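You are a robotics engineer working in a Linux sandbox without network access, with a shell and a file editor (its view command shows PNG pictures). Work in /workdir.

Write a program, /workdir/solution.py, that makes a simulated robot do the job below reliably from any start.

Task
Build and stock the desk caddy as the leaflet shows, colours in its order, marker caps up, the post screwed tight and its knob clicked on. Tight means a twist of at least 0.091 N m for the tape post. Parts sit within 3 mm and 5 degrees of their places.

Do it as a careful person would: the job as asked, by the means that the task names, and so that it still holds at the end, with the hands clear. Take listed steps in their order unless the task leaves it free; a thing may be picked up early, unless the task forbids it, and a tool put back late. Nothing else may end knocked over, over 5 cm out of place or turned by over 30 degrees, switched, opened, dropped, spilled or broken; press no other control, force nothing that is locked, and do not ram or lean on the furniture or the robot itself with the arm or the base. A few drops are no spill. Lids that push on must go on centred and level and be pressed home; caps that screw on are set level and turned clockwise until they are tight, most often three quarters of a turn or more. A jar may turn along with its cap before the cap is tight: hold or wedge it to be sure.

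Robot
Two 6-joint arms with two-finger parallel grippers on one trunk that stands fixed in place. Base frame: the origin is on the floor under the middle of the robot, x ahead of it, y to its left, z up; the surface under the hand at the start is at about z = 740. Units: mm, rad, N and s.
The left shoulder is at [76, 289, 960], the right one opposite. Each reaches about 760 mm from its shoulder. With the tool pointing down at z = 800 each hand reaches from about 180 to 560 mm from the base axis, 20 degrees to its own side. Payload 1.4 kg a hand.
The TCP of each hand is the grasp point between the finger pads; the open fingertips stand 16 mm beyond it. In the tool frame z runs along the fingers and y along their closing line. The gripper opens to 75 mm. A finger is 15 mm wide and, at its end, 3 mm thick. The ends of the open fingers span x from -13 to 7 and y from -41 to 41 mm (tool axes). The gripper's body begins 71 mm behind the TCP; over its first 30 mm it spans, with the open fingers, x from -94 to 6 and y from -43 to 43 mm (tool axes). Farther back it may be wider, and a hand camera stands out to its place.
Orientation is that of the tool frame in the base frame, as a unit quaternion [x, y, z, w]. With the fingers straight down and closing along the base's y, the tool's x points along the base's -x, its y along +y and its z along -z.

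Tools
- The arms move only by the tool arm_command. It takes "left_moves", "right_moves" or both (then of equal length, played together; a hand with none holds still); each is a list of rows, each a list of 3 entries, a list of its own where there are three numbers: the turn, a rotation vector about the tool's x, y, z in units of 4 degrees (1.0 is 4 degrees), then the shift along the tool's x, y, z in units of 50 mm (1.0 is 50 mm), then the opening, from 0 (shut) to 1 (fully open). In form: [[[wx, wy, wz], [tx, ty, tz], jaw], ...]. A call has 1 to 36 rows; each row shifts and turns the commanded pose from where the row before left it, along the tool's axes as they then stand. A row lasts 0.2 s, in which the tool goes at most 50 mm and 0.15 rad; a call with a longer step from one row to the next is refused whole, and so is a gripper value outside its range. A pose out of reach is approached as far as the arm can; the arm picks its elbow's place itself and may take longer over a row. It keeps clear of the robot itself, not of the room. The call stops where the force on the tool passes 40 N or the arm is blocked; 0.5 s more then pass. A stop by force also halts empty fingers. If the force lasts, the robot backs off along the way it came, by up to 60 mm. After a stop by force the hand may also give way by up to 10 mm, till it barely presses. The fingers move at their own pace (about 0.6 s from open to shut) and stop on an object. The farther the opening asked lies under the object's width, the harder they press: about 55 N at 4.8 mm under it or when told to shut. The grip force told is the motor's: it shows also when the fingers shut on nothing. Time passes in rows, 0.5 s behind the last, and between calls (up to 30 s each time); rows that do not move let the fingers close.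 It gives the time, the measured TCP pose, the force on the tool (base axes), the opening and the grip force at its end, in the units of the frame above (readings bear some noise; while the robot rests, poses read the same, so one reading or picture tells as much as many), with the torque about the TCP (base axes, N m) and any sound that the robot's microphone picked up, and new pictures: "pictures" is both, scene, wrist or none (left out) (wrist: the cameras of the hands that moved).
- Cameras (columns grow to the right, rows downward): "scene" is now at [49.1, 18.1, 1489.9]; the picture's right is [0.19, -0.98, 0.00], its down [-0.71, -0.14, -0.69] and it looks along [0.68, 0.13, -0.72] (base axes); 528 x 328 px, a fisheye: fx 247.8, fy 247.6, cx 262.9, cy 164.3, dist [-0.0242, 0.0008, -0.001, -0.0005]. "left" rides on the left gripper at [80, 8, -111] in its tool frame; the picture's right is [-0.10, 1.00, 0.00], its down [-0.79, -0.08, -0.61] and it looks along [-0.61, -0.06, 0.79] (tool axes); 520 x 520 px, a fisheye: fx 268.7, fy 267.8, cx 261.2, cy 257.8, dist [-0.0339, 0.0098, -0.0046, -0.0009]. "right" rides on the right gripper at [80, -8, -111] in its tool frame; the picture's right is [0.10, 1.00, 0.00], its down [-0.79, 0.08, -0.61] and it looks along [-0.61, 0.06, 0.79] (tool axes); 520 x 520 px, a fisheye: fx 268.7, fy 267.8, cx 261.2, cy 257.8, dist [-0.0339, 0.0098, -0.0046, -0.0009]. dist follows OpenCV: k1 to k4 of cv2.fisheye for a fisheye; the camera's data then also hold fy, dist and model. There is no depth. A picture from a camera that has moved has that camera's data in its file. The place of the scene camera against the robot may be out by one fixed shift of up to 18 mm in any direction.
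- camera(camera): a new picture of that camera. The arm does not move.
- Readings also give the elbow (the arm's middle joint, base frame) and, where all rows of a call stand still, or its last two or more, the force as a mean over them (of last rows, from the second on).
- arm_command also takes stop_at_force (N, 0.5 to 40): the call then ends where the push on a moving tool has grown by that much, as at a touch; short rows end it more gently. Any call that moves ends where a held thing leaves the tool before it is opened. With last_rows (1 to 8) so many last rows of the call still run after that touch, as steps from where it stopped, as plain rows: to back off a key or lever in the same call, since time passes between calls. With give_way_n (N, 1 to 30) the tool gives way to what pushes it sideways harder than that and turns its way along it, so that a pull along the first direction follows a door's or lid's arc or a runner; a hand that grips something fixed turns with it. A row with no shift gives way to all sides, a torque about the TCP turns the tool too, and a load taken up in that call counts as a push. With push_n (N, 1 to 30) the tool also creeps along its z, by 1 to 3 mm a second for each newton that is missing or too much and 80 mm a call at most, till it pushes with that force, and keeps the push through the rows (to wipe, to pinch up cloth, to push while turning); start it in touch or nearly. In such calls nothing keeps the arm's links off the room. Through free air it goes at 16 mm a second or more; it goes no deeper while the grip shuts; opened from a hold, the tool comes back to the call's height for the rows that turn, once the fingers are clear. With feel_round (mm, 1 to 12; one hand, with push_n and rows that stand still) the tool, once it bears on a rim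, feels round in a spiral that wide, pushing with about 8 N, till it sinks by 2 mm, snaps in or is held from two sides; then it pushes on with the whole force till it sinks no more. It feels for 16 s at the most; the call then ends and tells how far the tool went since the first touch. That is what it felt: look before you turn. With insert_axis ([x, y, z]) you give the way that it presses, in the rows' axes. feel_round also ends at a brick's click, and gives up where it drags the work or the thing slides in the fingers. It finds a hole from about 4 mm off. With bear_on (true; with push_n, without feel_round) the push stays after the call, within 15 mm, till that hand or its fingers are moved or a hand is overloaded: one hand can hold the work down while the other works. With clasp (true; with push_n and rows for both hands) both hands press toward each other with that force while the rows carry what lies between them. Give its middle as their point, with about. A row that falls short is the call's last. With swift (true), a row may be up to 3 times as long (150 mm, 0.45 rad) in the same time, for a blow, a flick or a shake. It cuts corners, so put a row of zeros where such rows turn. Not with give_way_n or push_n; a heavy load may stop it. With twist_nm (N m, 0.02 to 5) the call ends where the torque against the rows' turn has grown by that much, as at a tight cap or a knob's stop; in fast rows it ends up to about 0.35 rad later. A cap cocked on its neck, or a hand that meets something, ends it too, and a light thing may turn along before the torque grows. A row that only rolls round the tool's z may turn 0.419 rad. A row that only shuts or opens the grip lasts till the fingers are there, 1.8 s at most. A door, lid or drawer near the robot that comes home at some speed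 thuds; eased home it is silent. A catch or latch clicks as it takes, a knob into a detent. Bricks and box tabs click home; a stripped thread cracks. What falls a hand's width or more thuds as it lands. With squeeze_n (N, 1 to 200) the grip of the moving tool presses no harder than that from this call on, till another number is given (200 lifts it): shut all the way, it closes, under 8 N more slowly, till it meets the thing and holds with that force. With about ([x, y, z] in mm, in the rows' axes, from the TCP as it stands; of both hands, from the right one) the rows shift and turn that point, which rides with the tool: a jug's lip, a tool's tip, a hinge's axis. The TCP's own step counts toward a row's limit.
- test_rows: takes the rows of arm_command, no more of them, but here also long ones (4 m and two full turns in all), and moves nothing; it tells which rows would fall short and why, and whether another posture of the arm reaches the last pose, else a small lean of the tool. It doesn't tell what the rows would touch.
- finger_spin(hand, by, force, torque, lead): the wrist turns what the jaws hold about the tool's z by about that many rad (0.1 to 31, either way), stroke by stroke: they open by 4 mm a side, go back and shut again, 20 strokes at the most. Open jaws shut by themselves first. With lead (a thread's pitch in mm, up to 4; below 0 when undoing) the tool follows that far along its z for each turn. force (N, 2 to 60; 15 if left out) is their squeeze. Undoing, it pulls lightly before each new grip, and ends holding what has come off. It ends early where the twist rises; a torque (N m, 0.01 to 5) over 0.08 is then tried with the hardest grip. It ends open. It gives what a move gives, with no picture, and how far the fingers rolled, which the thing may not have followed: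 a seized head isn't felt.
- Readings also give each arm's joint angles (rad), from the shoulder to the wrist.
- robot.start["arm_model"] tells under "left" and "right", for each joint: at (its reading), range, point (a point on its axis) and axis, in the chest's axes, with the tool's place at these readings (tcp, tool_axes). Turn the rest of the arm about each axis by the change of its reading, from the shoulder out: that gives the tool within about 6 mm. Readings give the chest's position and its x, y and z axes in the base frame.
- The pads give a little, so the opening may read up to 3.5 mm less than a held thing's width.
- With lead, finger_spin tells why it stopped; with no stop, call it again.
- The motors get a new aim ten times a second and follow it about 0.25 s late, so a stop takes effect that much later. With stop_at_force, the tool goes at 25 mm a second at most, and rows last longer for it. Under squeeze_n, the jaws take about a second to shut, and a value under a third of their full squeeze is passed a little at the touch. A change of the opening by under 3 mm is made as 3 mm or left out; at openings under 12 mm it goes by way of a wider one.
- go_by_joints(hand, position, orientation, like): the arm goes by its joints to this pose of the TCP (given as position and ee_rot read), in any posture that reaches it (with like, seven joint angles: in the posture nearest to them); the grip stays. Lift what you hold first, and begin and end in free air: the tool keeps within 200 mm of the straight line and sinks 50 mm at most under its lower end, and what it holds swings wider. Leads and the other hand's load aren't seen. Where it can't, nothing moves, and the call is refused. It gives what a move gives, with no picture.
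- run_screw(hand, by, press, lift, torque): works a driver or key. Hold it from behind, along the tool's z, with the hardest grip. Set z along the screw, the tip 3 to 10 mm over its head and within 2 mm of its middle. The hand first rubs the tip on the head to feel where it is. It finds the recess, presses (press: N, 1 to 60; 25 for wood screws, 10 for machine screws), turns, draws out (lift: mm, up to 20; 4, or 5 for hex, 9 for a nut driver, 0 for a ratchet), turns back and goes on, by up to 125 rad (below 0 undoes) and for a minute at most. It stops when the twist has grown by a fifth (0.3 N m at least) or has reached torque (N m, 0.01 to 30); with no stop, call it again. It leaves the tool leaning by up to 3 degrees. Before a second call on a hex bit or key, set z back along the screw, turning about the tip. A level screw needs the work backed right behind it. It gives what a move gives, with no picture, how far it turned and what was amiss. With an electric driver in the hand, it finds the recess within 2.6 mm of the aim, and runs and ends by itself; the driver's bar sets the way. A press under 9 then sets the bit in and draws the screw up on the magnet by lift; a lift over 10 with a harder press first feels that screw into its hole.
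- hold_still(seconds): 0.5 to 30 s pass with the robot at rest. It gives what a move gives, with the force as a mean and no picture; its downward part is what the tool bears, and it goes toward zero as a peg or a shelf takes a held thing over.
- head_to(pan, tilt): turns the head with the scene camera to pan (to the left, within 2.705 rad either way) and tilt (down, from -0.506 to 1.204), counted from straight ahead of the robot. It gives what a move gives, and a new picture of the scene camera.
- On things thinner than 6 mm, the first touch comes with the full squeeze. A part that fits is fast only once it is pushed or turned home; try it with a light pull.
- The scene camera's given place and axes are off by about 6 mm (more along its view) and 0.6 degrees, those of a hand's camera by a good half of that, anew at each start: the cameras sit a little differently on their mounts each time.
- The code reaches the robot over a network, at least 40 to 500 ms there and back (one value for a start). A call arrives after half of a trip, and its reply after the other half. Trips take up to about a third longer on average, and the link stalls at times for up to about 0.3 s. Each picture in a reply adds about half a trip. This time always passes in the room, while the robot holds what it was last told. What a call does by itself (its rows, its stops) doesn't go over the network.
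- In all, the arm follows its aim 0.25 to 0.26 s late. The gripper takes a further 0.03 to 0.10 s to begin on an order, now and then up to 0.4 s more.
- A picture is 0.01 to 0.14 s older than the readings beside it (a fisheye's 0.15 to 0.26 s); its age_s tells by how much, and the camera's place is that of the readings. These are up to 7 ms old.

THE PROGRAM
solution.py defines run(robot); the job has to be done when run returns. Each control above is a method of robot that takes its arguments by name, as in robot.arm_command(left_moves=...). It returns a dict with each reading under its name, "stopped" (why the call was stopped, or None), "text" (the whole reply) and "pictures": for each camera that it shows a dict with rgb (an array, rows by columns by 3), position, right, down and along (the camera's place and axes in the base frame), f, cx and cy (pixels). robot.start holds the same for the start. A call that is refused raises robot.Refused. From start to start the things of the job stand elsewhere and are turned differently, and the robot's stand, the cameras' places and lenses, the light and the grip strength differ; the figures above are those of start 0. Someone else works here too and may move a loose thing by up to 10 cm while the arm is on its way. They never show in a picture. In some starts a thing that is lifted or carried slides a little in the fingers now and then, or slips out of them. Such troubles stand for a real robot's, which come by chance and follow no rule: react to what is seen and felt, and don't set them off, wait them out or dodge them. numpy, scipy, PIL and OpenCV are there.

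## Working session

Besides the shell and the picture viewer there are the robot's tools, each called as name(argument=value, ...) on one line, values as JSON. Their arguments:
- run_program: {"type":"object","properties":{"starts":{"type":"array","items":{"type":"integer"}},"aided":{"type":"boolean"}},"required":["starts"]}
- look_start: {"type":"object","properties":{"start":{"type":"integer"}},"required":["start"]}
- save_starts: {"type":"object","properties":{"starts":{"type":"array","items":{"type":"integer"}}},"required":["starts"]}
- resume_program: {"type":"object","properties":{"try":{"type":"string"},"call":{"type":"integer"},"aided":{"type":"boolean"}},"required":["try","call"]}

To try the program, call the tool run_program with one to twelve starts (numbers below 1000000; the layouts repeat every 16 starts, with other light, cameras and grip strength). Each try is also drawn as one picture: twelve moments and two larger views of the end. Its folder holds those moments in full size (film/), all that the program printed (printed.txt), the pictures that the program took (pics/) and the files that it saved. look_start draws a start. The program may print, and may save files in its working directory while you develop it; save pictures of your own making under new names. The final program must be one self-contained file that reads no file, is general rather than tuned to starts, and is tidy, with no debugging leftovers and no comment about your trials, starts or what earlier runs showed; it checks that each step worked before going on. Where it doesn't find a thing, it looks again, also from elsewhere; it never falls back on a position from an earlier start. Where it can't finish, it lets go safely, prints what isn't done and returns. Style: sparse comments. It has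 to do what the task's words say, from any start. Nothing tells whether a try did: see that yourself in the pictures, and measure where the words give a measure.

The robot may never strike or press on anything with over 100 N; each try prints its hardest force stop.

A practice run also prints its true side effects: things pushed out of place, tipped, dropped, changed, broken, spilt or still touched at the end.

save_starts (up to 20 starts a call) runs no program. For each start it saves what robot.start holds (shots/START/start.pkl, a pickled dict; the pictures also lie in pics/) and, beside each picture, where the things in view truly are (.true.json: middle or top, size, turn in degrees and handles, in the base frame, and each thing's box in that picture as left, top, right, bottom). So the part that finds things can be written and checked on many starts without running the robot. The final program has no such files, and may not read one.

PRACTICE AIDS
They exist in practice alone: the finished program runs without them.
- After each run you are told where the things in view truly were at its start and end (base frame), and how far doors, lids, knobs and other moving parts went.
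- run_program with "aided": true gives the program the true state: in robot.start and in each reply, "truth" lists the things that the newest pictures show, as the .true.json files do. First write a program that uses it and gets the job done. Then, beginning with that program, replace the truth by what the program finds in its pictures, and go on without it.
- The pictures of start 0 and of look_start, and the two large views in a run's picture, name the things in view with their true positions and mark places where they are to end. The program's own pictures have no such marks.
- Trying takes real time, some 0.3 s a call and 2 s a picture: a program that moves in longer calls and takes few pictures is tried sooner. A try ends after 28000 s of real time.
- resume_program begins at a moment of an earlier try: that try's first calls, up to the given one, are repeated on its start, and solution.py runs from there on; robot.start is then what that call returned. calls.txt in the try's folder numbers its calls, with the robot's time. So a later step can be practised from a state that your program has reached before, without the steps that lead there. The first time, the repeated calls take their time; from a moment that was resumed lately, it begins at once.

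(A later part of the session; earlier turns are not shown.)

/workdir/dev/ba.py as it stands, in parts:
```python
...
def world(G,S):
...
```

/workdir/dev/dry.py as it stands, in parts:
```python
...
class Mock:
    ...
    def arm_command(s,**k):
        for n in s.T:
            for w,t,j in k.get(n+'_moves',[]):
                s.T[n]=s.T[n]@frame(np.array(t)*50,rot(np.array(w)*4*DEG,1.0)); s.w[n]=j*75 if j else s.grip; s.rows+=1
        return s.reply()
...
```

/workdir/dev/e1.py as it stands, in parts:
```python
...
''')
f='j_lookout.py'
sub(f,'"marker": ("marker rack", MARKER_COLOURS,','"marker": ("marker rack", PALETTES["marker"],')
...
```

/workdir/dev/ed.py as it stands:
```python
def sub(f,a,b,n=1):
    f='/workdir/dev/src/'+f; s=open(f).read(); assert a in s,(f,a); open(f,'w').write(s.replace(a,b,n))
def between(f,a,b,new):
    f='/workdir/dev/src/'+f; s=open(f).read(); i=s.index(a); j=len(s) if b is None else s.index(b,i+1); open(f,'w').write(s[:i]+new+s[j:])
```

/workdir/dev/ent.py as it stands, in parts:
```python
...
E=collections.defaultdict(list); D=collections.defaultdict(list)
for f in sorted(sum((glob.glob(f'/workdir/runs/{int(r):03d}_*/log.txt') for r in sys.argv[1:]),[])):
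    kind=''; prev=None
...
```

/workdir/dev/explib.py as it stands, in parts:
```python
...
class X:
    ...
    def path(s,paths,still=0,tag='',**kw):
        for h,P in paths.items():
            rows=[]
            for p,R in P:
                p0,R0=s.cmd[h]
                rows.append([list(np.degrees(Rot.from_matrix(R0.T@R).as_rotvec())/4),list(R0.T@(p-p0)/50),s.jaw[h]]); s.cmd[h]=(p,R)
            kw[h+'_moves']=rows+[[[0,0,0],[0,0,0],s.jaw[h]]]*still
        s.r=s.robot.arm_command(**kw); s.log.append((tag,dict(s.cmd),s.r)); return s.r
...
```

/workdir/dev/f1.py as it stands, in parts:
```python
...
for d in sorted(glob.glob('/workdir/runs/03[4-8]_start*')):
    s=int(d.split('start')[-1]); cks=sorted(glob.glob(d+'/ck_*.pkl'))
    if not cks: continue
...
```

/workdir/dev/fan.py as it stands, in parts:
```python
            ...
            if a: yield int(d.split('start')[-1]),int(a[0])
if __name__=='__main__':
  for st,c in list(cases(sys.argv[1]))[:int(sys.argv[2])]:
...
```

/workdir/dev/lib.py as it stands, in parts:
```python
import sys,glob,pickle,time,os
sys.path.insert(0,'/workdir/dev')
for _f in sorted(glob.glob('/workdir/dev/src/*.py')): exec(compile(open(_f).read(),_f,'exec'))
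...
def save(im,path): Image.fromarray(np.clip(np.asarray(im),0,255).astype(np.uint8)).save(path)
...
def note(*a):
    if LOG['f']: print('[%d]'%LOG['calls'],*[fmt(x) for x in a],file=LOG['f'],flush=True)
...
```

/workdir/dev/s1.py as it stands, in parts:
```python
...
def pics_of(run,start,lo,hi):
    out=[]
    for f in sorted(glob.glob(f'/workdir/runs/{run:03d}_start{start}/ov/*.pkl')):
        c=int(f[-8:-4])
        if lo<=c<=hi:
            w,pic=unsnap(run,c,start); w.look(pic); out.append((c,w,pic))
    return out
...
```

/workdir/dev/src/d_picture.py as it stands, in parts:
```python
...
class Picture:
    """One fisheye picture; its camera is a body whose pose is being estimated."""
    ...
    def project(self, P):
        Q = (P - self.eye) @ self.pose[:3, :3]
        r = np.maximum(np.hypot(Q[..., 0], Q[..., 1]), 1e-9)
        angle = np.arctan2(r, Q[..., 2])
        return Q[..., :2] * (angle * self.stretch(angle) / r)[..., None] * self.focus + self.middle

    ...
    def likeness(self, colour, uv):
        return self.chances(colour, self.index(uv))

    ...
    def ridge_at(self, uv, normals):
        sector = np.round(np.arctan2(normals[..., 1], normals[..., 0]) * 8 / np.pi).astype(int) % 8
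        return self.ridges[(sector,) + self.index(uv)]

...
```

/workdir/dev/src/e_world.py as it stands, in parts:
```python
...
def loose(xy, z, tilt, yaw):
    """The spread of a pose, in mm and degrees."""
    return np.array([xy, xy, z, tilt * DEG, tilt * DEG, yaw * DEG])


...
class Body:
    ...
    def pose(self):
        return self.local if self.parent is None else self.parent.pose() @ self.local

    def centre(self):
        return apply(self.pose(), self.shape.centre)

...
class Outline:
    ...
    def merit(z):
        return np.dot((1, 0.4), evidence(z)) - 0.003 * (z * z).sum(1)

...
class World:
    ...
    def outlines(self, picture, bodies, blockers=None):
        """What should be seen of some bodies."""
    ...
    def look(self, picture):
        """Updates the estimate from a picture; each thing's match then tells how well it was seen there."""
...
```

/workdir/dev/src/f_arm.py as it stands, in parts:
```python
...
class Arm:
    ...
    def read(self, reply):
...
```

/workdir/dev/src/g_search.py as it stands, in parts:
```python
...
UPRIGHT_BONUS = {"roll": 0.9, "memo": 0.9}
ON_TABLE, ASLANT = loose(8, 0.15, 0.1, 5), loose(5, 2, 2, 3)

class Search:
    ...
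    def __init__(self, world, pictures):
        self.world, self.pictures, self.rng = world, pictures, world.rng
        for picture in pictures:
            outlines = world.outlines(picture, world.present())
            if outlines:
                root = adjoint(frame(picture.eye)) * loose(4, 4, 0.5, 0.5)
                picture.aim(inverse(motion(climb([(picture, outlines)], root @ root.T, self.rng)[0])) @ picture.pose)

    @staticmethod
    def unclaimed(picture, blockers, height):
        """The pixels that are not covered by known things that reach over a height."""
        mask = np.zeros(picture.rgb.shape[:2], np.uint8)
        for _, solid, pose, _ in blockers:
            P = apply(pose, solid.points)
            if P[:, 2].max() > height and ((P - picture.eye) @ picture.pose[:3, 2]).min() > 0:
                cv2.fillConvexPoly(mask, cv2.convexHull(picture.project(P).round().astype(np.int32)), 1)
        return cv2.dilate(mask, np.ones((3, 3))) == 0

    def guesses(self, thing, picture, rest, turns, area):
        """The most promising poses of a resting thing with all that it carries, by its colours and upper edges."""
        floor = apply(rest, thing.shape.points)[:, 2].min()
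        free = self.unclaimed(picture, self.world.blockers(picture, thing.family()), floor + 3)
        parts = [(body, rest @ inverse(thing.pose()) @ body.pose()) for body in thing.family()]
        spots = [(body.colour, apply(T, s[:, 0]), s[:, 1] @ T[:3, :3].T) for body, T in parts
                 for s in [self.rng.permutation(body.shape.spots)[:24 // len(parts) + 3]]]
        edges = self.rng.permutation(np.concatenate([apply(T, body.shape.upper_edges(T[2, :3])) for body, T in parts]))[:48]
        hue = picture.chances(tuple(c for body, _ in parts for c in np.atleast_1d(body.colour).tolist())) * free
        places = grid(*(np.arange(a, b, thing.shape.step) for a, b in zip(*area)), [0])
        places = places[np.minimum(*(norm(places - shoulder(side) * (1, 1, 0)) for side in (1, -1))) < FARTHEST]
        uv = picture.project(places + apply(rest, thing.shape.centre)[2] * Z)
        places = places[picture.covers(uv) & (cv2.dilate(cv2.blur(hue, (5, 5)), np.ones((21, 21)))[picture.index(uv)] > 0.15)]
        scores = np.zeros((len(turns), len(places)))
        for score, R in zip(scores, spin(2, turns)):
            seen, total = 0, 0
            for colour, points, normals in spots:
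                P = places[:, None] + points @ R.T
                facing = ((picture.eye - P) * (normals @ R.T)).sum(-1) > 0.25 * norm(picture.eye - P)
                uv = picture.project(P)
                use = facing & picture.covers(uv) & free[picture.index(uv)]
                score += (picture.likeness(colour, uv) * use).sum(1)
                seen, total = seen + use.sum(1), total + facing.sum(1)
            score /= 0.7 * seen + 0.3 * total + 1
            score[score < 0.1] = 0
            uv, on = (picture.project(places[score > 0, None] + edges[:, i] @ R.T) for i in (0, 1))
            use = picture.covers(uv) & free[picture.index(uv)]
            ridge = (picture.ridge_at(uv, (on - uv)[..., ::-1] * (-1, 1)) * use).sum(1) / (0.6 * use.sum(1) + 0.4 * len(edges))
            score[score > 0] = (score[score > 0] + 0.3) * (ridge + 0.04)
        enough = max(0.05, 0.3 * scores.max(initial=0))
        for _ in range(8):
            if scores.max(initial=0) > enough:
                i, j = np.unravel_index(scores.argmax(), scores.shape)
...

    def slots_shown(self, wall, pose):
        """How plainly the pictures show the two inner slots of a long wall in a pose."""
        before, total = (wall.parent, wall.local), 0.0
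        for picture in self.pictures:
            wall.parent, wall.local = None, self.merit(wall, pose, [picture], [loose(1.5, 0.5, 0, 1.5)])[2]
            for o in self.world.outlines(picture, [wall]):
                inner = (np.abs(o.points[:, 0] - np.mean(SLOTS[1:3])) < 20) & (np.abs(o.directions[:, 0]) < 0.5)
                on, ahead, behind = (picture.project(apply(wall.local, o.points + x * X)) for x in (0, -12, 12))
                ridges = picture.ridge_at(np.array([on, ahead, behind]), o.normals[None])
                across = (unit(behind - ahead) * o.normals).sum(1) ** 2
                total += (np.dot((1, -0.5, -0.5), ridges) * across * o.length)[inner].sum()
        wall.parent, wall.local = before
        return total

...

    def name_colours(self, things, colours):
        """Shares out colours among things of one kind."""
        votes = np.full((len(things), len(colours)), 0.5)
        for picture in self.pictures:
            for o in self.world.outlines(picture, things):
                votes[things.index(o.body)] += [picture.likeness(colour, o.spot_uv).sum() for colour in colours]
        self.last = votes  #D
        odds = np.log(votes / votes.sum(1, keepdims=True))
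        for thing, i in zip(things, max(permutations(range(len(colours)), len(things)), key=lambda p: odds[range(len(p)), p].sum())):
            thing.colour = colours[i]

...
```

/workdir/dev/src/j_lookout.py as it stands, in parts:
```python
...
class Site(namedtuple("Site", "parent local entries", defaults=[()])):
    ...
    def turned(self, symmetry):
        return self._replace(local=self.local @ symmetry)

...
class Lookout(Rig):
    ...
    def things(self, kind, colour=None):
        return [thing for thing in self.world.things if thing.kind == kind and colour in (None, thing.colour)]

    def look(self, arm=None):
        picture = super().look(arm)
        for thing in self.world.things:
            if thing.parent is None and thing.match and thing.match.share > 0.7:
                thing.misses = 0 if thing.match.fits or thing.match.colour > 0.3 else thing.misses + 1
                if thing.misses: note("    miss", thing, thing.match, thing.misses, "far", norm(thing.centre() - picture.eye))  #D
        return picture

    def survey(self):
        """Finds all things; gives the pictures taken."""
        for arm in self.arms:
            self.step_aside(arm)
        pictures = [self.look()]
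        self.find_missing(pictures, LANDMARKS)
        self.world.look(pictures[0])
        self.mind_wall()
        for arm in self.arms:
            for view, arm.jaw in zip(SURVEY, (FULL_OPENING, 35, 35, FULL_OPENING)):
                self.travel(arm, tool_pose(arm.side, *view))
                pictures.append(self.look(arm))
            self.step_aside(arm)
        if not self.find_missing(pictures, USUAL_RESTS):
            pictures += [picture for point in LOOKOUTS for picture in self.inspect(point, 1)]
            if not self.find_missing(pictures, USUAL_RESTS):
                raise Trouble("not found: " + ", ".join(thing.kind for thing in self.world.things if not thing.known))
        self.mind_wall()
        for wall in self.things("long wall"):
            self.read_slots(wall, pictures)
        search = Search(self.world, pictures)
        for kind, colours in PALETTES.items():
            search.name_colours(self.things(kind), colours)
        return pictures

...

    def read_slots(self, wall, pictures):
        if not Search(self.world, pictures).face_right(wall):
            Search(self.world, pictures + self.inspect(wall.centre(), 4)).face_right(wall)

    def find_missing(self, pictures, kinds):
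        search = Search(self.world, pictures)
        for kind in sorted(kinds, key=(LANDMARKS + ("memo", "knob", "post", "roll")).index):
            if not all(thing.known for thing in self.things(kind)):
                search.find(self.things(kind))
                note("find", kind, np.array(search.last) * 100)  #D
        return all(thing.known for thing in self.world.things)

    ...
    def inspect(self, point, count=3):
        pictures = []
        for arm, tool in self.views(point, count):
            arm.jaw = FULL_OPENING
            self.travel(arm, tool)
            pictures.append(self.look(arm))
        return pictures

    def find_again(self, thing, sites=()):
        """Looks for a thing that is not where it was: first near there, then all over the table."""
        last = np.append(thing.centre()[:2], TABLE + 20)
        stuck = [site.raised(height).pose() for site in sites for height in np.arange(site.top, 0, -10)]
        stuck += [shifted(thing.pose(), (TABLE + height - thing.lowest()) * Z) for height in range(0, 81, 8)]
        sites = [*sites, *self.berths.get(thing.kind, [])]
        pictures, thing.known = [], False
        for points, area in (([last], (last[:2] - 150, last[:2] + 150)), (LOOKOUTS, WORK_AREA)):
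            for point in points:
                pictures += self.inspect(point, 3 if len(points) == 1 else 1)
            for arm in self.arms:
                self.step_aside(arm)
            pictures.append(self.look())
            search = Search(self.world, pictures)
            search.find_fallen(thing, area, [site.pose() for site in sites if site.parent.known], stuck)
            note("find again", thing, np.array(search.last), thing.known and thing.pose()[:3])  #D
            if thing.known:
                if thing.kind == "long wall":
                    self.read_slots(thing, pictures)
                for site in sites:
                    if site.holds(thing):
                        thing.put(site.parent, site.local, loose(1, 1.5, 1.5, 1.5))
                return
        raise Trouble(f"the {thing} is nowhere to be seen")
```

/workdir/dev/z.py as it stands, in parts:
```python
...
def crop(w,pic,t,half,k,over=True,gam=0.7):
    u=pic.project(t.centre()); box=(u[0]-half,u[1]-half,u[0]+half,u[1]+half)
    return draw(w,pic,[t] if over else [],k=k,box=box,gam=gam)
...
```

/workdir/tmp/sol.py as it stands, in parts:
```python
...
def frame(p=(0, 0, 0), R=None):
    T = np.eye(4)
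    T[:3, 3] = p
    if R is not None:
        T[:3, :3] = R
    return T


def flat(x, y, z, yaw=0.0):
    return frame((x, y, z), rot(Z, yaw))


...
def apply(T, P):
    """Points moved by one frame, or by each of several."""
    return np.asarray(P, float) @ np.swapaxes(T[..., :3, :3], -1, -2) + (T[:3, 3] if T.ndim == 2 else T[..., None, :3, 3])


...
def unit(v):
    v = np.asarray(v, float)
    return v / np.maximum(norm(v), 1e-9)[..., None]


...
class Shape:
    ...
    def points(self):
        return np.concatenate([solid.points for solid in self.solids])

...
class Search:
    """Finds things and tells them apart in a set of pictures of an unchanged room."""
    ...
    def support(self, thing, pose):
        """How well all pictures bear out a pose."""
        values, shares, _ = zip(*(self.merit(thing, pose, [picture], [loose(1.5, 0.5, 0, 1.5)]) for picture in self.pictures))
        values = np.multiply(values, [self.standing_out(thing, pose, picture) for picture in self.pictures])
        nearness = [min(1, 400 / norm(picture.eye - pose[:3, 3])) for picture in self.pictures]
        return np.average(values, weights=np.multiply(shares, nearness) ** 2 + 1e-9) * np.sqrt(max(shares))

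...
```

```bash
cd /workdir && cat > dev/pg.py <<'EOT'
import sys; sys.path.insert(0,'/workdir/dev')
from lib import *
import lib, __main__
from multiprocessing import Pool
def load(d):
    ck=sorted(glob.glob(d+'/ck_*.pkl'))[0]; calls,tag,job=pickle.load(open(ck,'rb'))
    if tag!=0: return None
    pics=[]
    for f in sorted(glob.glob(d+'/ov/*.pkl')):
        if int(f[-8:-4])>calls: break
        w,cam,dd,png=pickle.load(open(f,'rb')); dd['rgb']=cv2.imdecode(png,1); p=Picture(dd,cam); w.look(p); pics.append(p)
    return job,pics
FLIP=turned(np.eye(4),np.pi*X,(POST_FOOT+POST_LENGTH)/2*Z)
def feats(S,post,pose):
    before=(post.parent,post.local); out=[]
    for pic in S.pictures:
        post.parent,post.local=None,S.merit(post,pose,[pic],[loose(1.5,0.5,0,1.5)])[2]
        r=c=0
        for o in S.world.outlines(pic,[post]):
            peg=o.points[:,2]>POST_LENGTH+2
            r=(pic.ridge_at(o.uv,o.normals)*o.length)[peg].sum()
            n=o.length[peg].sum()
            P=apply(post.local,np.outer(POST_LENGTH+np.arange(3,9),Z)); side=unit(np.cross(post.local[:3,2],P[0]-pic.eye))
            on=pic.likeness(post.colour,pic.project(P)).mean(); off=np.mean([pic.likeness(post.colour,pic.project(P+s*8*side)).mean() for s in(-1,1)])
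            c=(on-off)*n
        out.append((r,c))
    post.parent,post.local=before
    return np.array(out)
def one(d):
    try: r=load(d)
    except Exception as e: return d,repr(e)
    if r is None: return d,'no ck'
    job,pics=r; post=job.things('post')[0]; S=Search(job.world,pics)
    a,b=feats(S,post,post.pose()),feats(S,post,post.pose()@FLIP)
    T=post.pose(); s=int(d.split('start')[1])
    return d,'L%2d yaw %4.0f z%.1f ridge %5.1f %5.1f colour %5.1f %5.1f support %.2f %.2f'%(s%16,np.degrees(np.arctan2(T[1,2],T[0,2])),T[2,2],a[:,0].sum(),b[:,0].sum(),a[:,1].sum(),b[:,1].sum(),S.support(post,T),S.support(post,T@FLIP))
if __name__=='__main__':
    D=sorted(sum((glob.glob(f'/workdir/runs/{int(r):03d}_*') for r in sys.argv[1:]),[]),key=lambda d:int(d.split('start')[1])%16)
    with Pool(4) as P:
        for d,t in P.imap(one,D): print(d.split('/')[-1].ljust(14),t,flush=True)
EOT
OMP_NUM_THREADS=1 OPENBLAS_NUM_THREADS=1 timeout 560 python dev/pg.py 42 43 45 41 40
```

```text
043_start128   L 0 yaw  -96 z0.0 ridge   9.6   3.4 colour  10.0   2.5 support 0.39 0.35
041_start96    L 0 yaw  -98 z0.0 ridge   8.7   3.6 colour   8.5   2.5 support 0.40 0.37
043_start129   L 1 yaw   21 z0.0 ridge   4.6   1.8 colour   5.6   0.9 support 0.30 0.26
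045_start209   L 1 yaw   21 z0.0 ridge   4.7  -1.7 colour   5.5   4.1 support 0.33 0.29
041_start97    L 1 yaw   20 z0.0 ridge   3.4  -0.5 colour   5.8  -0.0 support 0.26 0.22
040_start81    L 1 yaw   18 z0.0 ridge   3.4  -1.2 colour   7.4  -1.3 support 0.31 0.26
043_start130   L 2 yaw  168 z0.0 ridge   8.8  -2.7 colour  14.9   1.6 support 0.40 0.37
041_start98    L 2 yaw  170 z0.0 ridge  12.9  -2.4 colour  26.0   2.2 support 0.41 0.37
042_start131   L 3 yaw  106 z0.0 ridge  19.7   1.8 colour  12.0   5.1 support 0.34 0.28
042_start115   L 3 yaw  108 z0.0 ridge  19.1   2.2 colour  14.7   1.6 support 0.37 0.31
043_start179   L 3 yaw  107 z0.0 ridge  21.7  -1.6 colour  22.6   2.0 support 0.44 0.37
043_start163   L 3 yaw  109 z0.0 ridge  18.3   1.8 colour  30.4  -4.4 support 0.41 0.34
043_start147   L 3 yaw  108 z0.0 ridge  20.9  -1.7 colour  23.7   2.3 support 0.43 0.35
041_start99    L 3 yaw  108 z0.0 ridge  20.1   0.9 colour  26.7   2.5 support 0.44 0.37
040_start67    L 3 yaw  107 z0.0 ridge  21.3   1.3 colour  18.8   3.3 support 0.41 0.35
040_start83    L 3 yaw  108 z0.0 ridge  18.3   1.3 colour  22.8   2.2 support 0.42 0.36
043_start132   L 4 yaw   27 z0.0 ridge  17.5  -2.6 colour  42.4  -0.7 support 0.39 0.34
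041_start100   L 4 yaw   27 z0.0 ridge  20.4  -3.2 colour  44.2  -0.7 support 0.37 0.34
040_start84    L 4 yaw   27 z0.0 ridge  20.2  -3.8 colour  44.0   0.9 support 0.40 0.34
042_start117   L 5 yaw -110 z0.0 ridge   7.8   2.3 colour  26.0   3.6 support 0.40 0.39
040_start85    L 5 yaw -107 z0.0 ridge  12.6   3.4 colour  23.7   3.1 support 0.39 0.36
042_start118   L 6 yaw   87 z0.0 ridge  17.8  -1.1 colour  13.5   0.1 support 0.38 0.32
040_start86    L 6 yaw   87 z0.0 ridge  17.3  -0.9 colour  22.0  -0.0 support 0.46 0.38
042_start135   L 7 yaw  139 z0.0 ridge   9.6   1.3 colour  30.9   1.8 support 0.38 0.38
042_start119   L 7 yaw  140 z0.0 ridge   9.9   2.5 colour  28.0   2.7 support 0.39 0.38
043_start151   L 7 yaw  141 z0.0 ridge  10.1   1.6 colour  26.2   2.0 support 0.38 0.36
041_start103   L 7 yaw  140 z0.0 ridge  12.3  -0.2 colour  24.4   1.7 support 0.39 0.37
040_start87    L 7 yaw  139 z0.0 ridge   7.2   2.9 colour  28.9   4.1 support 0.37 0.36
042_start120   L 8 yaw   88 z0.0 ridge   3.3  -0.9 colour   6.7  -0.5 support 0.39 0.34
042_start121   L 9 yaw  -13 z0.0 ridge   4.9  -1.5 colour  18.7   1.0 support 0.34 0.34
045_start201   L 9 yaw  -13 z0.0 ridge   6.8  -2.1 colour  17.9   0.1 support 0.33 0.32
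040_start89    L 9 yaw  -18 z0.0 ridge   5.5  -2.2 colour  20.1   0.2 support 0.34 0.33
042_start122   L10 yaw    7 z0.0 ridge  17.3  -0.1 colour  41.3  -2.4 support 0.41 0.37
045_start202   L10 yaw    6 z0.0 ridge  17.1  -0.5 colour  28.0   0.1 support 0.34 0.32
041_start106   L10 yaw    7 z0.0 ridge  15.4  -1.0 colour  40.3   1.4 support 0.38 0.36
040_start74    L10 yaw    7 z0.0 ridge  15.7  -0.7 colour  39.1   0.2 support 0.41 0.39
040_start90    L10 yaw    7 z0.0 ridge  16.0  -0.6 colour  33.2   1.0 support 0.38 0.35
042_start123   L11 yaw  -81 z0.0 ridge  13.9   0.1 colour  17.4  -0.4 support 0.36 0.35
043_start155   L11 yaw  -82 z0.0 ridge  15.2   3.1 colour  29.7  -0.2 support 0.40 0.38
043_start139   L11 yaw  -82 z0.0 ridge  15.8   0.7 colour  21.2   0.2 support 0.38 0.36
041_start107   L11 yaw  -81 z0.0 ridge  16.5   2.9 colour  36.3   0.6 support 0.45 0.42
040_start75    L11 yaw  -83 z0.0 ridge  12.7   2.6 colour   8.0   2.4 support 0.32 0.31
040_start91    L11 yaw  -81 z0.0 ridge  16.7   1.2 colour  20.7   2.5 support 0.36 0.34
042_start124   L12 yaw  -51 z0.0 ridge   7.3   0.9 colour  18.8   0.4 support 0.41 0.36
041_start92    L12 yaw  -51 z0.0 ridge   8.1  -0.5 colour  12.8   1.4 support 0.40 0.33
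043_start125   L13 yaw -134 z-0.0 ridge  15.9  -1.2 colour  50.5   1.1 support 0.42 0.38
041_start93    L13 yaw -131 z-0.0 ridge  18.9   2.5 colour  51.4   4.1 support 0.39 0.36
042_start126   L14 yaw   86 z0.0 ridge   8.4  -3.7 colour  22.8  -0.1 support 0.42 0.36
041_start94    L14 yaw   85 z0.0 ridge   8.5  -2.4 colour  20.9  -0.9 support 0.43 0.37
043_start127   L15 yaw   88 z0.0 ridge  17.3   4.1 colour  33.8   1.3 support 0.37 0.34
041_start95    L15 yaw   89 z0.0 ridge   8.4  -1.1 colour  15.3   2.4 support 0.40 0.35
```

```bash
cd /workdir/dev && grep -n "SPINS\b" src/*.py | head -20; grep -n "face_right\|read_slots\|slots_shown" src/*.py; cat > _e.py <<'EOT'
from ed import *
between('g_search.py','    def slots_shown(self, wall, pose):','    def name_colours','''    @staticmethod
    def slots_shown(picture, o):
        """How plainly a picture shows the two inner slots in a long wall's outline."""
        inner = (np.abs(o.points[:, 0] - np.mean(SLOTS[1:3])) < 20) & (np.abs(o.directions[:, 0]) < 0.5)
        on, ahead, behind = (picture.project(apply(o.body.pose(), o.points + x * X)) for x in (0, -12, 12))
        ridges = picture.ridge_at(np.array([on, ahead, behind]), o.normals[None])
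        across = (unit(behind - ahead) * o.normals).sum(1) ** 2
        return (np.dot((1, -0.5, -0.5), ridges) * across * o.length)[inner].sum()

    @staticmethod
    def peg_shown(picture, o):
        """How plainly a picture shows the peg in the post's outline."""
        axis = apply(o.body.pose(), np.outer(POST_LENGTH + np.arange(3, 9), Z))
        aside = 8 * unit(np.cross(axis[-1] - axis[0], axis[0] - picture.eye))
        wood = [picture.likeness(o.body.colour, picture.project(axis + side * aside)).mean() for side in (0, -1, 1)]
        return ((picture.ridge_at(o.uv, o.normals) + np.dot((1, -0.5, -0.5), wood)) * o.length)[o.points[:, 2] > POST_LENGTH + 2].sum()

    def mark_shown(self, thing, pose):
        """How plainly the pictures show what tells the ends of a thing apart, if it has some pose."""
        before, total, shown = (thing.parent, thing.local), 0.0, self.peg_shown if thing.kind == "post" else self.slots_shown
        for picture in self.pictures:
            thing.parent, thing.local = None, self.merit(thing, pose, [picture], [loose(1.5, 0.5, 0, 1.5)])[2]
            total += sum(shown(picture, o) for o in self.world.outlines(picture, [thing]))
        thing.parent, thing.local = before
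        return total

    def face_right(self, thing):
        """Turns a thing end for end if its mark shows there; False if the pictures leave doubt."""
        kept, other = (self.mark_shown(thing, thing.pose() @ turn) for turn in (np.eye(4), END_FOR_END[thing.kind]))
        note("ends", thing, kept, other)  #D
        if other > kept:
            thing.local = thing.local @ END_FOR_END[thing.kind]
        return abs(other - kept) > 5

''')
sub('g_search.py','ON_TABLE, ASLANT =','END_FOR_END = {"long wall": flat(0, 0, 0, np.pi), "post": frame((POST_FOOT + POST_LENGTH) * Z, rot(X, np.pi))}\nON_TABLE, ASLANT =')
sub('j_lookout.py','''        for wall in self.things("long wall"):
            self.read_slots(wall, pictures)
''','''        for thing in self.world.things:
            self.tell_ends(thing, pictures)
''')
between('j_lookout.py','    def read_slots(','    def find_missing','''    def tell_ends(self, thing, pictures):
        """Makes sure which end is which of a long wall, or of the post where it lies."""
        if thing.kind == "long wall" or thing.kind == "post" and thing.pose()[2, 2] < 0.7:
            if not Search(self.world, pictures).face_right(thing):
                Search(self.world, pictures + self.inspect(thing.centre(), 4)).face_right(thing)

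''')
sub('j_lookout.py','''                if thing.kind == "long wall":
                    self.read_slots(thing, pictures)
''','''                self.tell_ends(thing, pictures)
''')
EOT
python _e.py; cat > lv.py <<'EOT'
import sys,re,glob,numpy as np
R=[]
for f in sorted(sum((glob.glob(f'/workdir/runs/{int(r):03d}_*/log.txt') for r in sys.argv[1:]),[])):
    L=open(f).read().split('\n'); cur=None
    for i,l in enumerate(L):
        v=lambda: np.array(re.search(r'\(([-\d. ]+)\)',l)[1].split(),float)
        if ' plan long wall' in l: lean=float(re.search(r'lean ([\d.]+)',l)[1])
        if '  touch' in l: cur=dict(f=f.split('/')[-2],lean=lean,touch=float(l.split()[2]),n=0,seen=None,rel=None,sec=None); R.append(cur)
        if cur is None: continue
        if 'entry 6.00' in l: cur['n']+=1; cur['e']=v()
        if '  level' in l: cur['level']=v()
        if '  seen' in l: cur['seen']=v()
        if 'released' in l: cur['rel']=v(); cur=None
        elif 'second look' in l: cur['sec']=v(); cur=None
R=[r for r in R if 'level' in r]
ok=[r for r in R if r['rel'] is not None]
t=np.array([r['touch'] for r in ok]); z=np.array([r['level'][2] for r in ok]); print(len(R),len(ok),'fit',np.polyfit(t,z,1),'res',np.std(z-np.polyval(np.polyfit(t,z,1),t)))
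for r in sorted(R,key=lambda r:-r['level'][2])[:48]:
    print(r['f'].ljust(13),'lean %2.0f touch %5.1f n %2d e %4.1f'%(r['lean'],r['touch'],r['n'],r['e'][2]),'level z %4.1f x %4.1f tilt %4.1f'%tuple(r['level'][[2,0,4]]),'seen',None if r['seen'] is None else r['seen'][[2,4]],'sec',None if r['sec'] is None else r['sec'][[0,2,4]],'OK' if r['rel'] is not None else '')
EOT
python lv.py 40 41 42 43 45
```

```text
src/g_search.py:188:        kept, other = (self.slots_shown(wall, wall.pose() @ turn) for turn in SPINS[[0, 12]])
src/g_search.py:191:            wall.local = wall.local @ SPINS[12]
src/h_plan.py:4:SPINS = np.array([flat(0, 0, 0, a) for a in np.arange(24) * np.pi / 12])
src/h_plan.py:5:SYMMETRIES = {"long wall": SPINS[:1], "cross wall": SPINS[::12], "plate": SPINS[::12], "memo": SPINS[::12], "base": SPINS[:1],
src/h_plan.py:6:              "post": SPINS, "knob": SPINS, "roll": SPINS, "marker": SPINS}
src/j_lookout.py:69:            self.berths[kind] = [Site(rack, frame(place) @ turn, [entry]) for place in places for turn in SPINS[::12 if kind == "long wall" else 24]]
src/k_handler.py:319:            for turn in SPINS[::3]:
src/g_search.py:172:    def slots_shown(self, wall, pose):
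src/g_search.py:186:    def face_right(self, wall):
src/g_search.py:188:        kept, other = (self.slots_shown(wall, wall.pose() @ turn) for turn in SPINS[[0, 12]])
src/j_lookout.py:105:            self.read_slots(wall, pictures)
src/j_lookout.py:116:    def read_slots(self, wall, pictures):
src/j_lookout.py:117:        if not Search(self.world, pictures).face_right(wall):
src/j_lookout.py:118:            Search(self.world, pictures + self.inspect(wall.centre(), 4)).face_right(wall)
src/j_lookout.py:200:                    self.read_slots(thing, pictures)
128 104 fit [-0.28357831 -0.20683667] res 0.7892764994470304
041_start103  lean 50 touch   0.0 n  8 e -2.2 level z  8.2 x -5.0 tilt  0.6 seen None sec [ 1.   1.1 -1.2] 
040_start83   lean 50 touch  -1.5 n  1 e  0.2 level z  7.2 x -7.5 tilt  1.3 seen None sec None 
043_start147  lean  0 touch   0.5 n  4 e  2.8 level z  7.2 x  1.1 tilt  1.2 seen None sec [ 0.8  0.  -2.5] 
042_start131  lean  0 touch  -1.6 n  2 e  2.6 level z  7.1 x  1.6 tilt  1.2 seen None sec [ 1.4  8.8 -2.5] 
040_start83   lean 50 touch  -0.4 n  3 e -0.9 level z  5.8 x -2.9 tilt  0.7 seen None sec None 
043_start163  lean 50 touch  -4.4 n 13 e  2.5 level z  5.3 x -5.2 tilt  1.0 seen None sec [ 5.3  5.  -0.3] 
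042_start131  lean 50 touch  -6.2 n  5 e  2.1 level z  4.4 x -5.0 tilt  0.9 seen None sec [4.9 4.1 1.2] 
043_start151  lean 50 touch  -3.7 n 13 e  1.7 level z  4.1 x -2.6 tilt -0.1 seen None sec [4.5 3.1 0.1] 
043_start179  lean 50 touch  -6.3 n  6 e  3.0 level z  4.0 x -5.1 tilt  1.2 seen None sec [4.5 3.5 1.5] 
040_start83   lean 50 touch  -4.2 n  6 e  2.3 level z  3.8 x -4.5 tilt  1.0 seen None sec None 
040_start90   lean 20 touch  -3.3 n  3 e  0.5 level z  3.7 x -1.1 tilt  1.2 seen None sec None 
043_start163  lean 50 touch  -5.5 n  6 e  2.8 level z  3.7 x -5.5 tilt  1.3 seen None sec [5.3 3.4 1.3] 
043_start179  lean 50 touch  -4.7 n  8 e  2.1 level z  3.6 x -5.0 tilt  0.7 seen None sec [4.7 2.4 1. ] 
041_start106  lean 20 touch  -3.7 n  1 e  0.1 level z  3.5 x -0.5 tilt  0.8 seen None sec [-1.5  1.9 -1.2] 
042_start131  lean  0 touch  -2.9 n  1 e -0.2 level z  3.5 x -1.7 tilt  1.5 seen None sec [-0.4  3.8 -2.7] 
040_start83   lean 50 touch   1.1 n  1 e -0.1 level z  3.2 x -3.1 tilt  0.3 seen None sec None OK
043_start147  lean  0 touch  -2.3 n  1 e  0.6 level z  3.2 x -2.0 tilt  1.0 seen None sec [ 0.1  3.  -2.2] 
043_start147  lean 50 touch  -5.0 n  3 e  2.3 level z  2.9 x -4.8 tilt  0.9 seen None sec [3.7 2.5 1.1] 
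043_start163  lean  0 touch   0.2 n  2 e  2.9 level z  2.8 x -0.8 tilt  0.4 seen None sec [-1.5  3.8 -0.3] 
043_start128  lean  0 touch  -1.9 n  1 e -0.2 level z  2.6 x -0.1 tilt  0.8 seen None sec [ 1.   2.4 -1.5] 
045_start202  lean 20 touch  -2.9 n  1 e -0.2 level z  2.4 x -0.0 tilt  0.6 seen None sec [-1.4  1.7 -0.5] 
042_start119  lean 50 touch   4.5 n  6 e  2.8 level z  2.3 x -0.3 tilt  0.2 seen None sec [2.5 3.3 0.2] 
040_start75   lean 50 touch  -3.9 n  1 e  0.7 level z  2.1 x -2.8 tilt  0.2 seen None sec None 
041_start106  lean 20 touch  -2.1 n  1 e  0.2 level z  2.1 x -0.2 tilt  0.8 seen None sec [-1.1  1.2 -0.7] 
043_start128  lean  0 touch  -4.0 n  1 e  0.4 level z  2.1 x -0.8 tilt  0.9 seen None sec [ 0.3  4.6 -1.4] 
040_start74   lean 20 touch  -0.1 n  1 e  0.3 level z  1.8 x  0.8 tilt  0.4 seen [ 0.9 -0.1] sec None OK
040_start91   lean 50 touch  -3.2 n  1 e  2.5 level z  1.8 x -2.9 tilt  0.1 seen [ 4.5 -2.3] sec None OK
042_start122  lean 20 touch  -2.6 n  1 e  0.3 level z  1.8 x -0.7 tilt  0.6 seen [-0.7 -0.1] sec None OK
045_start202  lean 20 touch  -3.2 n  1 e -0.0 level z  1.7 x -0.3 tilt  0.8 seen [-0.9  0.3] sec None OK
045_start201  lean 10 touch  -4.0 n  1 e  0.5 level z  1.6 x -2.3 tilt  1.3 seen [-1.3  0.2] sec None OK
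041_start93   lean 30 touch  -3.0 n  1 e -0.3 level z  1.5 x -0.4 tilt -0.3 seen [0.3 0.7] sec None OK
040_start89   lean 10 touch  -3.2 n  1 e -0.0 level z  1.4 x -0.6 tilt  1.0 seen [-0.8  0.2] sec None OK
042_start121  lean 10 touch  -3.2 n  1 e  0.1 level z  1.4 x -1.2 tilt  0.7 seen [-0.3 -0.3] sec None OK
042_start122  lean 20 touch  -1.4 n  1 e -0.8 level z  1.4 x -0.3 tilt  0.7 seen [-0.6  0.3] sec None OK
043_start147  lean 50 touch  -3.3 n  1 e  0.3 level z  1.4 x -4.0 tilt  0.7 seen [1.2 1.4] sec None OK
040_start85   lean  0 touch  -0.5 n  1 e -0.8 level z  1.3 x -1.1 tilt  0.7 seen [-0.5 -0.9] sec None OK
040_start83   lean  0 touch  -0.3 n  1 e -0.6 level z  1.2 x -1.6 tilt  1.4 seen [ 1.8 -0.8] sec None OK
040_start90   lean 20 touch  -0.6 n  1 e -1.1 level z  1.2 x  0.7 tilt  0.7 seen [ 0.2 -0.7] sec None OK
043_start128  lean  0 touch  -2.3 n  3 e  1.9 level z  1.2 x  1.1 tilt  0.0 seen [-0.7 -0. ] sec None OK
040_start74   lean 20 touch  -0.6 n  1 e -0.8 level z  1.1 x -0.5 tilt  0.6 seen [-0.5  0.1] sec None OK
041_start106  lean 10 touch  -1.5 n  1 e  0.4 level z  1.1 x -0.3 tilt -0.6 seen [-2.4 -0.8] sec None OK
041_start96   lean  0 touch  -3.5 n  1 e  0.2 level z  1.1 x -0.3 tilt  0.6 seen [-1.4 -0.8] sec None OK
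043_start163  lean 50 touch  -2.8 n  2 e -0.4 level z  1.1 x -1.4 tilt -0.4 seen [-0.8 -0. ] sec None OK
041_start106  lean 20 touch  -0.0 n  1 e -0.8 level z  1.0 x -0.2 tilt  0.5 seen [-0.4  0.2] sec None OK
042_start131  lean 20 touch  -1.2 n  1 e -0.4 level z  1.0 x -1.0 tilt  1.1 seen [ 0.9 -0.6] sec None OK
042_start119  lean 30 touch   0.8 n  1 e -1.2 level z  0.9 x  1.7 tilt -0.4 seen [ 2.9 -4.4] sec None OK
042_start131  lean 50 touch  -2.4 n  1 e -0.3 level z  0.9 x -3.7 tilt  0.3 seen [-0.3  0.5] sec None OK
042_start120  lean 10 touch  -1.8 n  1 e -0.3 level z  0.7 x -0.3 tilt -0.5 seen [-0.8 -0.3] sec None OK
```

```bash
cd /workdir && sed -n 50,100p runs/044_start209/calls.txt | awk '{printf "%s:%s:%s ", $1,$2,substr($4,1,3)}'; cat > solution.py <<'EOT'
import sys; sys.path.insert(0,'/workdir/dev')
from lib import *
def run(robot):
    r=robot.arm_command(left_moves=[[[0,0,0],[0,0,0],0]],pictures='both')
    print({k:r[k] for k in ('left_position','left_ee_rot','left_force','left_gripper_width')})
    for t in r['truth']:
        if t['name'] in('caddy base','long caddy wall'): print({k:t[k] for k in t if k!='box'})
    robot.camera(camera='right')
EOT
```

```text
50:157.8:arm 51:159.9:arm 52:164.3:arm 53:169.1:arm 54:173.9:arm 55:178.7:arm 56:183.6:arm 57:188.3:arm 58:193.1:arm 59:197.9:arm 60:202.7:arm 61:207.5:arm 62:212.3:arm 63:217.1:arm 64:221.9:arm 65:226.8:arm 66:227.8:arm 67:230.1:arm 68:231.2:go_ 69:235.4:arm 70:236.4:go_ 71:241.9:arm 72:242.9:arm 73:244.2:go_ 74:249.0:arm 75:250.0:go_ 76:254.1:arm 77:255.0:arm 78:257.3:arm 79:258.3:arm 80:259.9:arm 81:263.5:arm 82:265.7:arm 83:270.1:arm 84:274.9:arm 85:279.7:arm 86:284.5:arm 87:289.3:arm 88:294.1:arm 89:298.9:arm 90:303.7:arm 91:308.5:arm 92:313.3:arm 93:318.1:arm 94:322.9:arm 95:327.7:arm 96:332.5:arm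 97:333.5:arm 98:337.4:arm 99:338.4:go_ 100:342.5:arm 
```

resume_program(try="044_start209", call=66, aided=true)

```text
start 209: the program ran to its end; ended at 230 s after 2 calls; force stops 0; side effects: caddy long1 is still touched; picture: runs/046_start209/film.png
truly, at the start (base frame, mm): caddy base middle [481.0, 1.0, 753.0], turned -80.0 degrees; long caddy wall middle [297.0, -19.0, 772.0], turned -94.0 degrees; long caddy wall middle [339.0, -22.0, 772.0], turned -94.0 degrees; caddy cross wall middle [566.0, 338.0, 777.0], turned -3.0 degrees; caddy cross wall middle [564.0, 300.0, 777.0], turned -3.0 degrees; caddy cross wall middle [562.0, 262.0, 777.0], turned -3.0 degrees; caddy cross wall middle [560.0, 224.0, 777.0], turned -3.0 degrees; marker plate middle [412.0, 301.0, 748.0], turned -134.0 degrees; red felt marker middle [580.0, -332.0, 805.0], turned -83.0 degrees; blue felt marker middle [569.0, -241.0, 805.0], turned -83.0 degrees; green felt marker middle [574.0, -287.0, 805.0], turned -83.0 degrees; yellow memo block middle [359.0, 166.0, 779.0], turned 26.0 degrees; pink memo block middle [533.0, 424.0, 779.0], turned -16.0 degrees; purple tape roll middle [317.0, -311.0, 747.0], turned 131.0 degrees; orange tape roll middle [372.0, -419.0, 747.0], turned 98.0 degrees; black tape roll middle [411.0, -351.0, 747.0], turned -91.0 degrees
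truly, at the end (base frame, mm): caddy base middle [481.0, 1.0, 753.0], turned -80.0 degrees; long caddy wall middle [296.0, -19.0, 772.0], turned -94.0 degrees; long caddy wall middle [499.0, 45.0, 792.0], turned -81.0 degrees; red felt marker middle [580.0, -332.0, 805.0], turned -83.0 degrees; blue felt marker middle [569.0, -241.0, 805.0], turned -83.0 degrees; green felt marker middle [574.0, -287.0, 805.0], turned -83.0 degrees; yellow memo block middle [359.0, 166.0, 779.0], turned 26.0 degrees; pink memo block middle [533.0, 424.0, 779.0], turned -16.0 degrees; purple tape roll middle [317.0, -311.0, 747.0], turned 131.0 degrees; orange tape roll middle [372.0, -419.0, 747.0], turned 98.0 degrees; black tape roll middle [411.0, -351.0, 747.0], turned -91.0 degrees; white tape roll middle [310.0, -173.0, 747.0], turned 115.0 degrees; tape post middle [601.0, -153.0, 753.0], turned 112.0 degrees; post knob middle [404.0, -268.0, 751.0], turned -133.0 degrees; long wall holder middle [317.0, -20.0, 748.0], turned -93.0 degrees; caddy leaflet middle [730.0, -7.0, 873.0], turned -90.0 degrees
{'left_position': [496.9, 56.8, 813.9], 'left_ee_rot': [0.629, 0.775, -0.047, 0.034], 'left_force': [-2.1, 1.5, -2.0], 'left_gripper_width': 3.9}
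{'name': 'caddy base', 'centre': [481.0, 1.0, 753.0], 'size': [282.0, 96.0, 26.0], 'yaw': -80.0, 'tilt': 0, 'foot_top_z': [740.0, 766.0]}
{'name': 'long caddy wall', 'centre': [296.0, -19.0, 772.0], 'size': [187.0, 5.0, 57.0], 'yaw': -94.0, 'tilt': 0, 'foot_top_z': [744.0, 801.0]}
{'name': 'long caddy wall', 'centre': [499.0, 45.0, 792.0], 'size': [187.0, 5.0, 57.0], 'yaw': -81.0, 'tilt': 11, 'foot_top_z': [747.0, 838.0]}
```

```bash
cd /workdir && ls runs/046_start209/pics/*.png runs/045_start209/pics/*.png | xargs -n1 basename | tr '\n' ' '; python - <<'EOT'
from PIL import Image, ImageDraw
import glob
A=[f'runs/044_start209/pics/{n}.png' for n in ('050_left','055_left','059_left','061_left','092_right')]
B=sorted(glob.glob('runs/045_start209/pics/*_left.png'))[6:10]+sorted(glob.glob('runs/046_start209/pics/*_left.png'))[-1:]
S=Image.new('RGB',(5*380,2*440))
for i,f in enumerate(A+B):
    im=Image.open(f).convert('RGB').point(lambda v:255*(v/255)**0.6).rotate(180).crop((130,200,400,512)).resize((380,440),Image.LANCZOS)
    ImageDraw.Draw(im).text((4,4),f[5:],fill='red'); S.paste(im,(i%5*380,i//5*440))
S.save('tmp/a.png')
EOT
```

```text
000_left.png 000_right.png 000_scene.png 006_scene.png 010_left.png 014_left.png 018_left.png 022_left.png 029_right.png 033_right.png 037_right.png 041_right.png 045_scene.png 049_left.png 051_left.png 056_left.png 060_left.png 062_left.png 070_left.png 074_left.png 075_scene.png 078_left.png 080_left.png 086_left.png 090_left.png 092_left.png 100_left.png 104_left.png 088_left.png 088_scene.png 089_right.png 
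```

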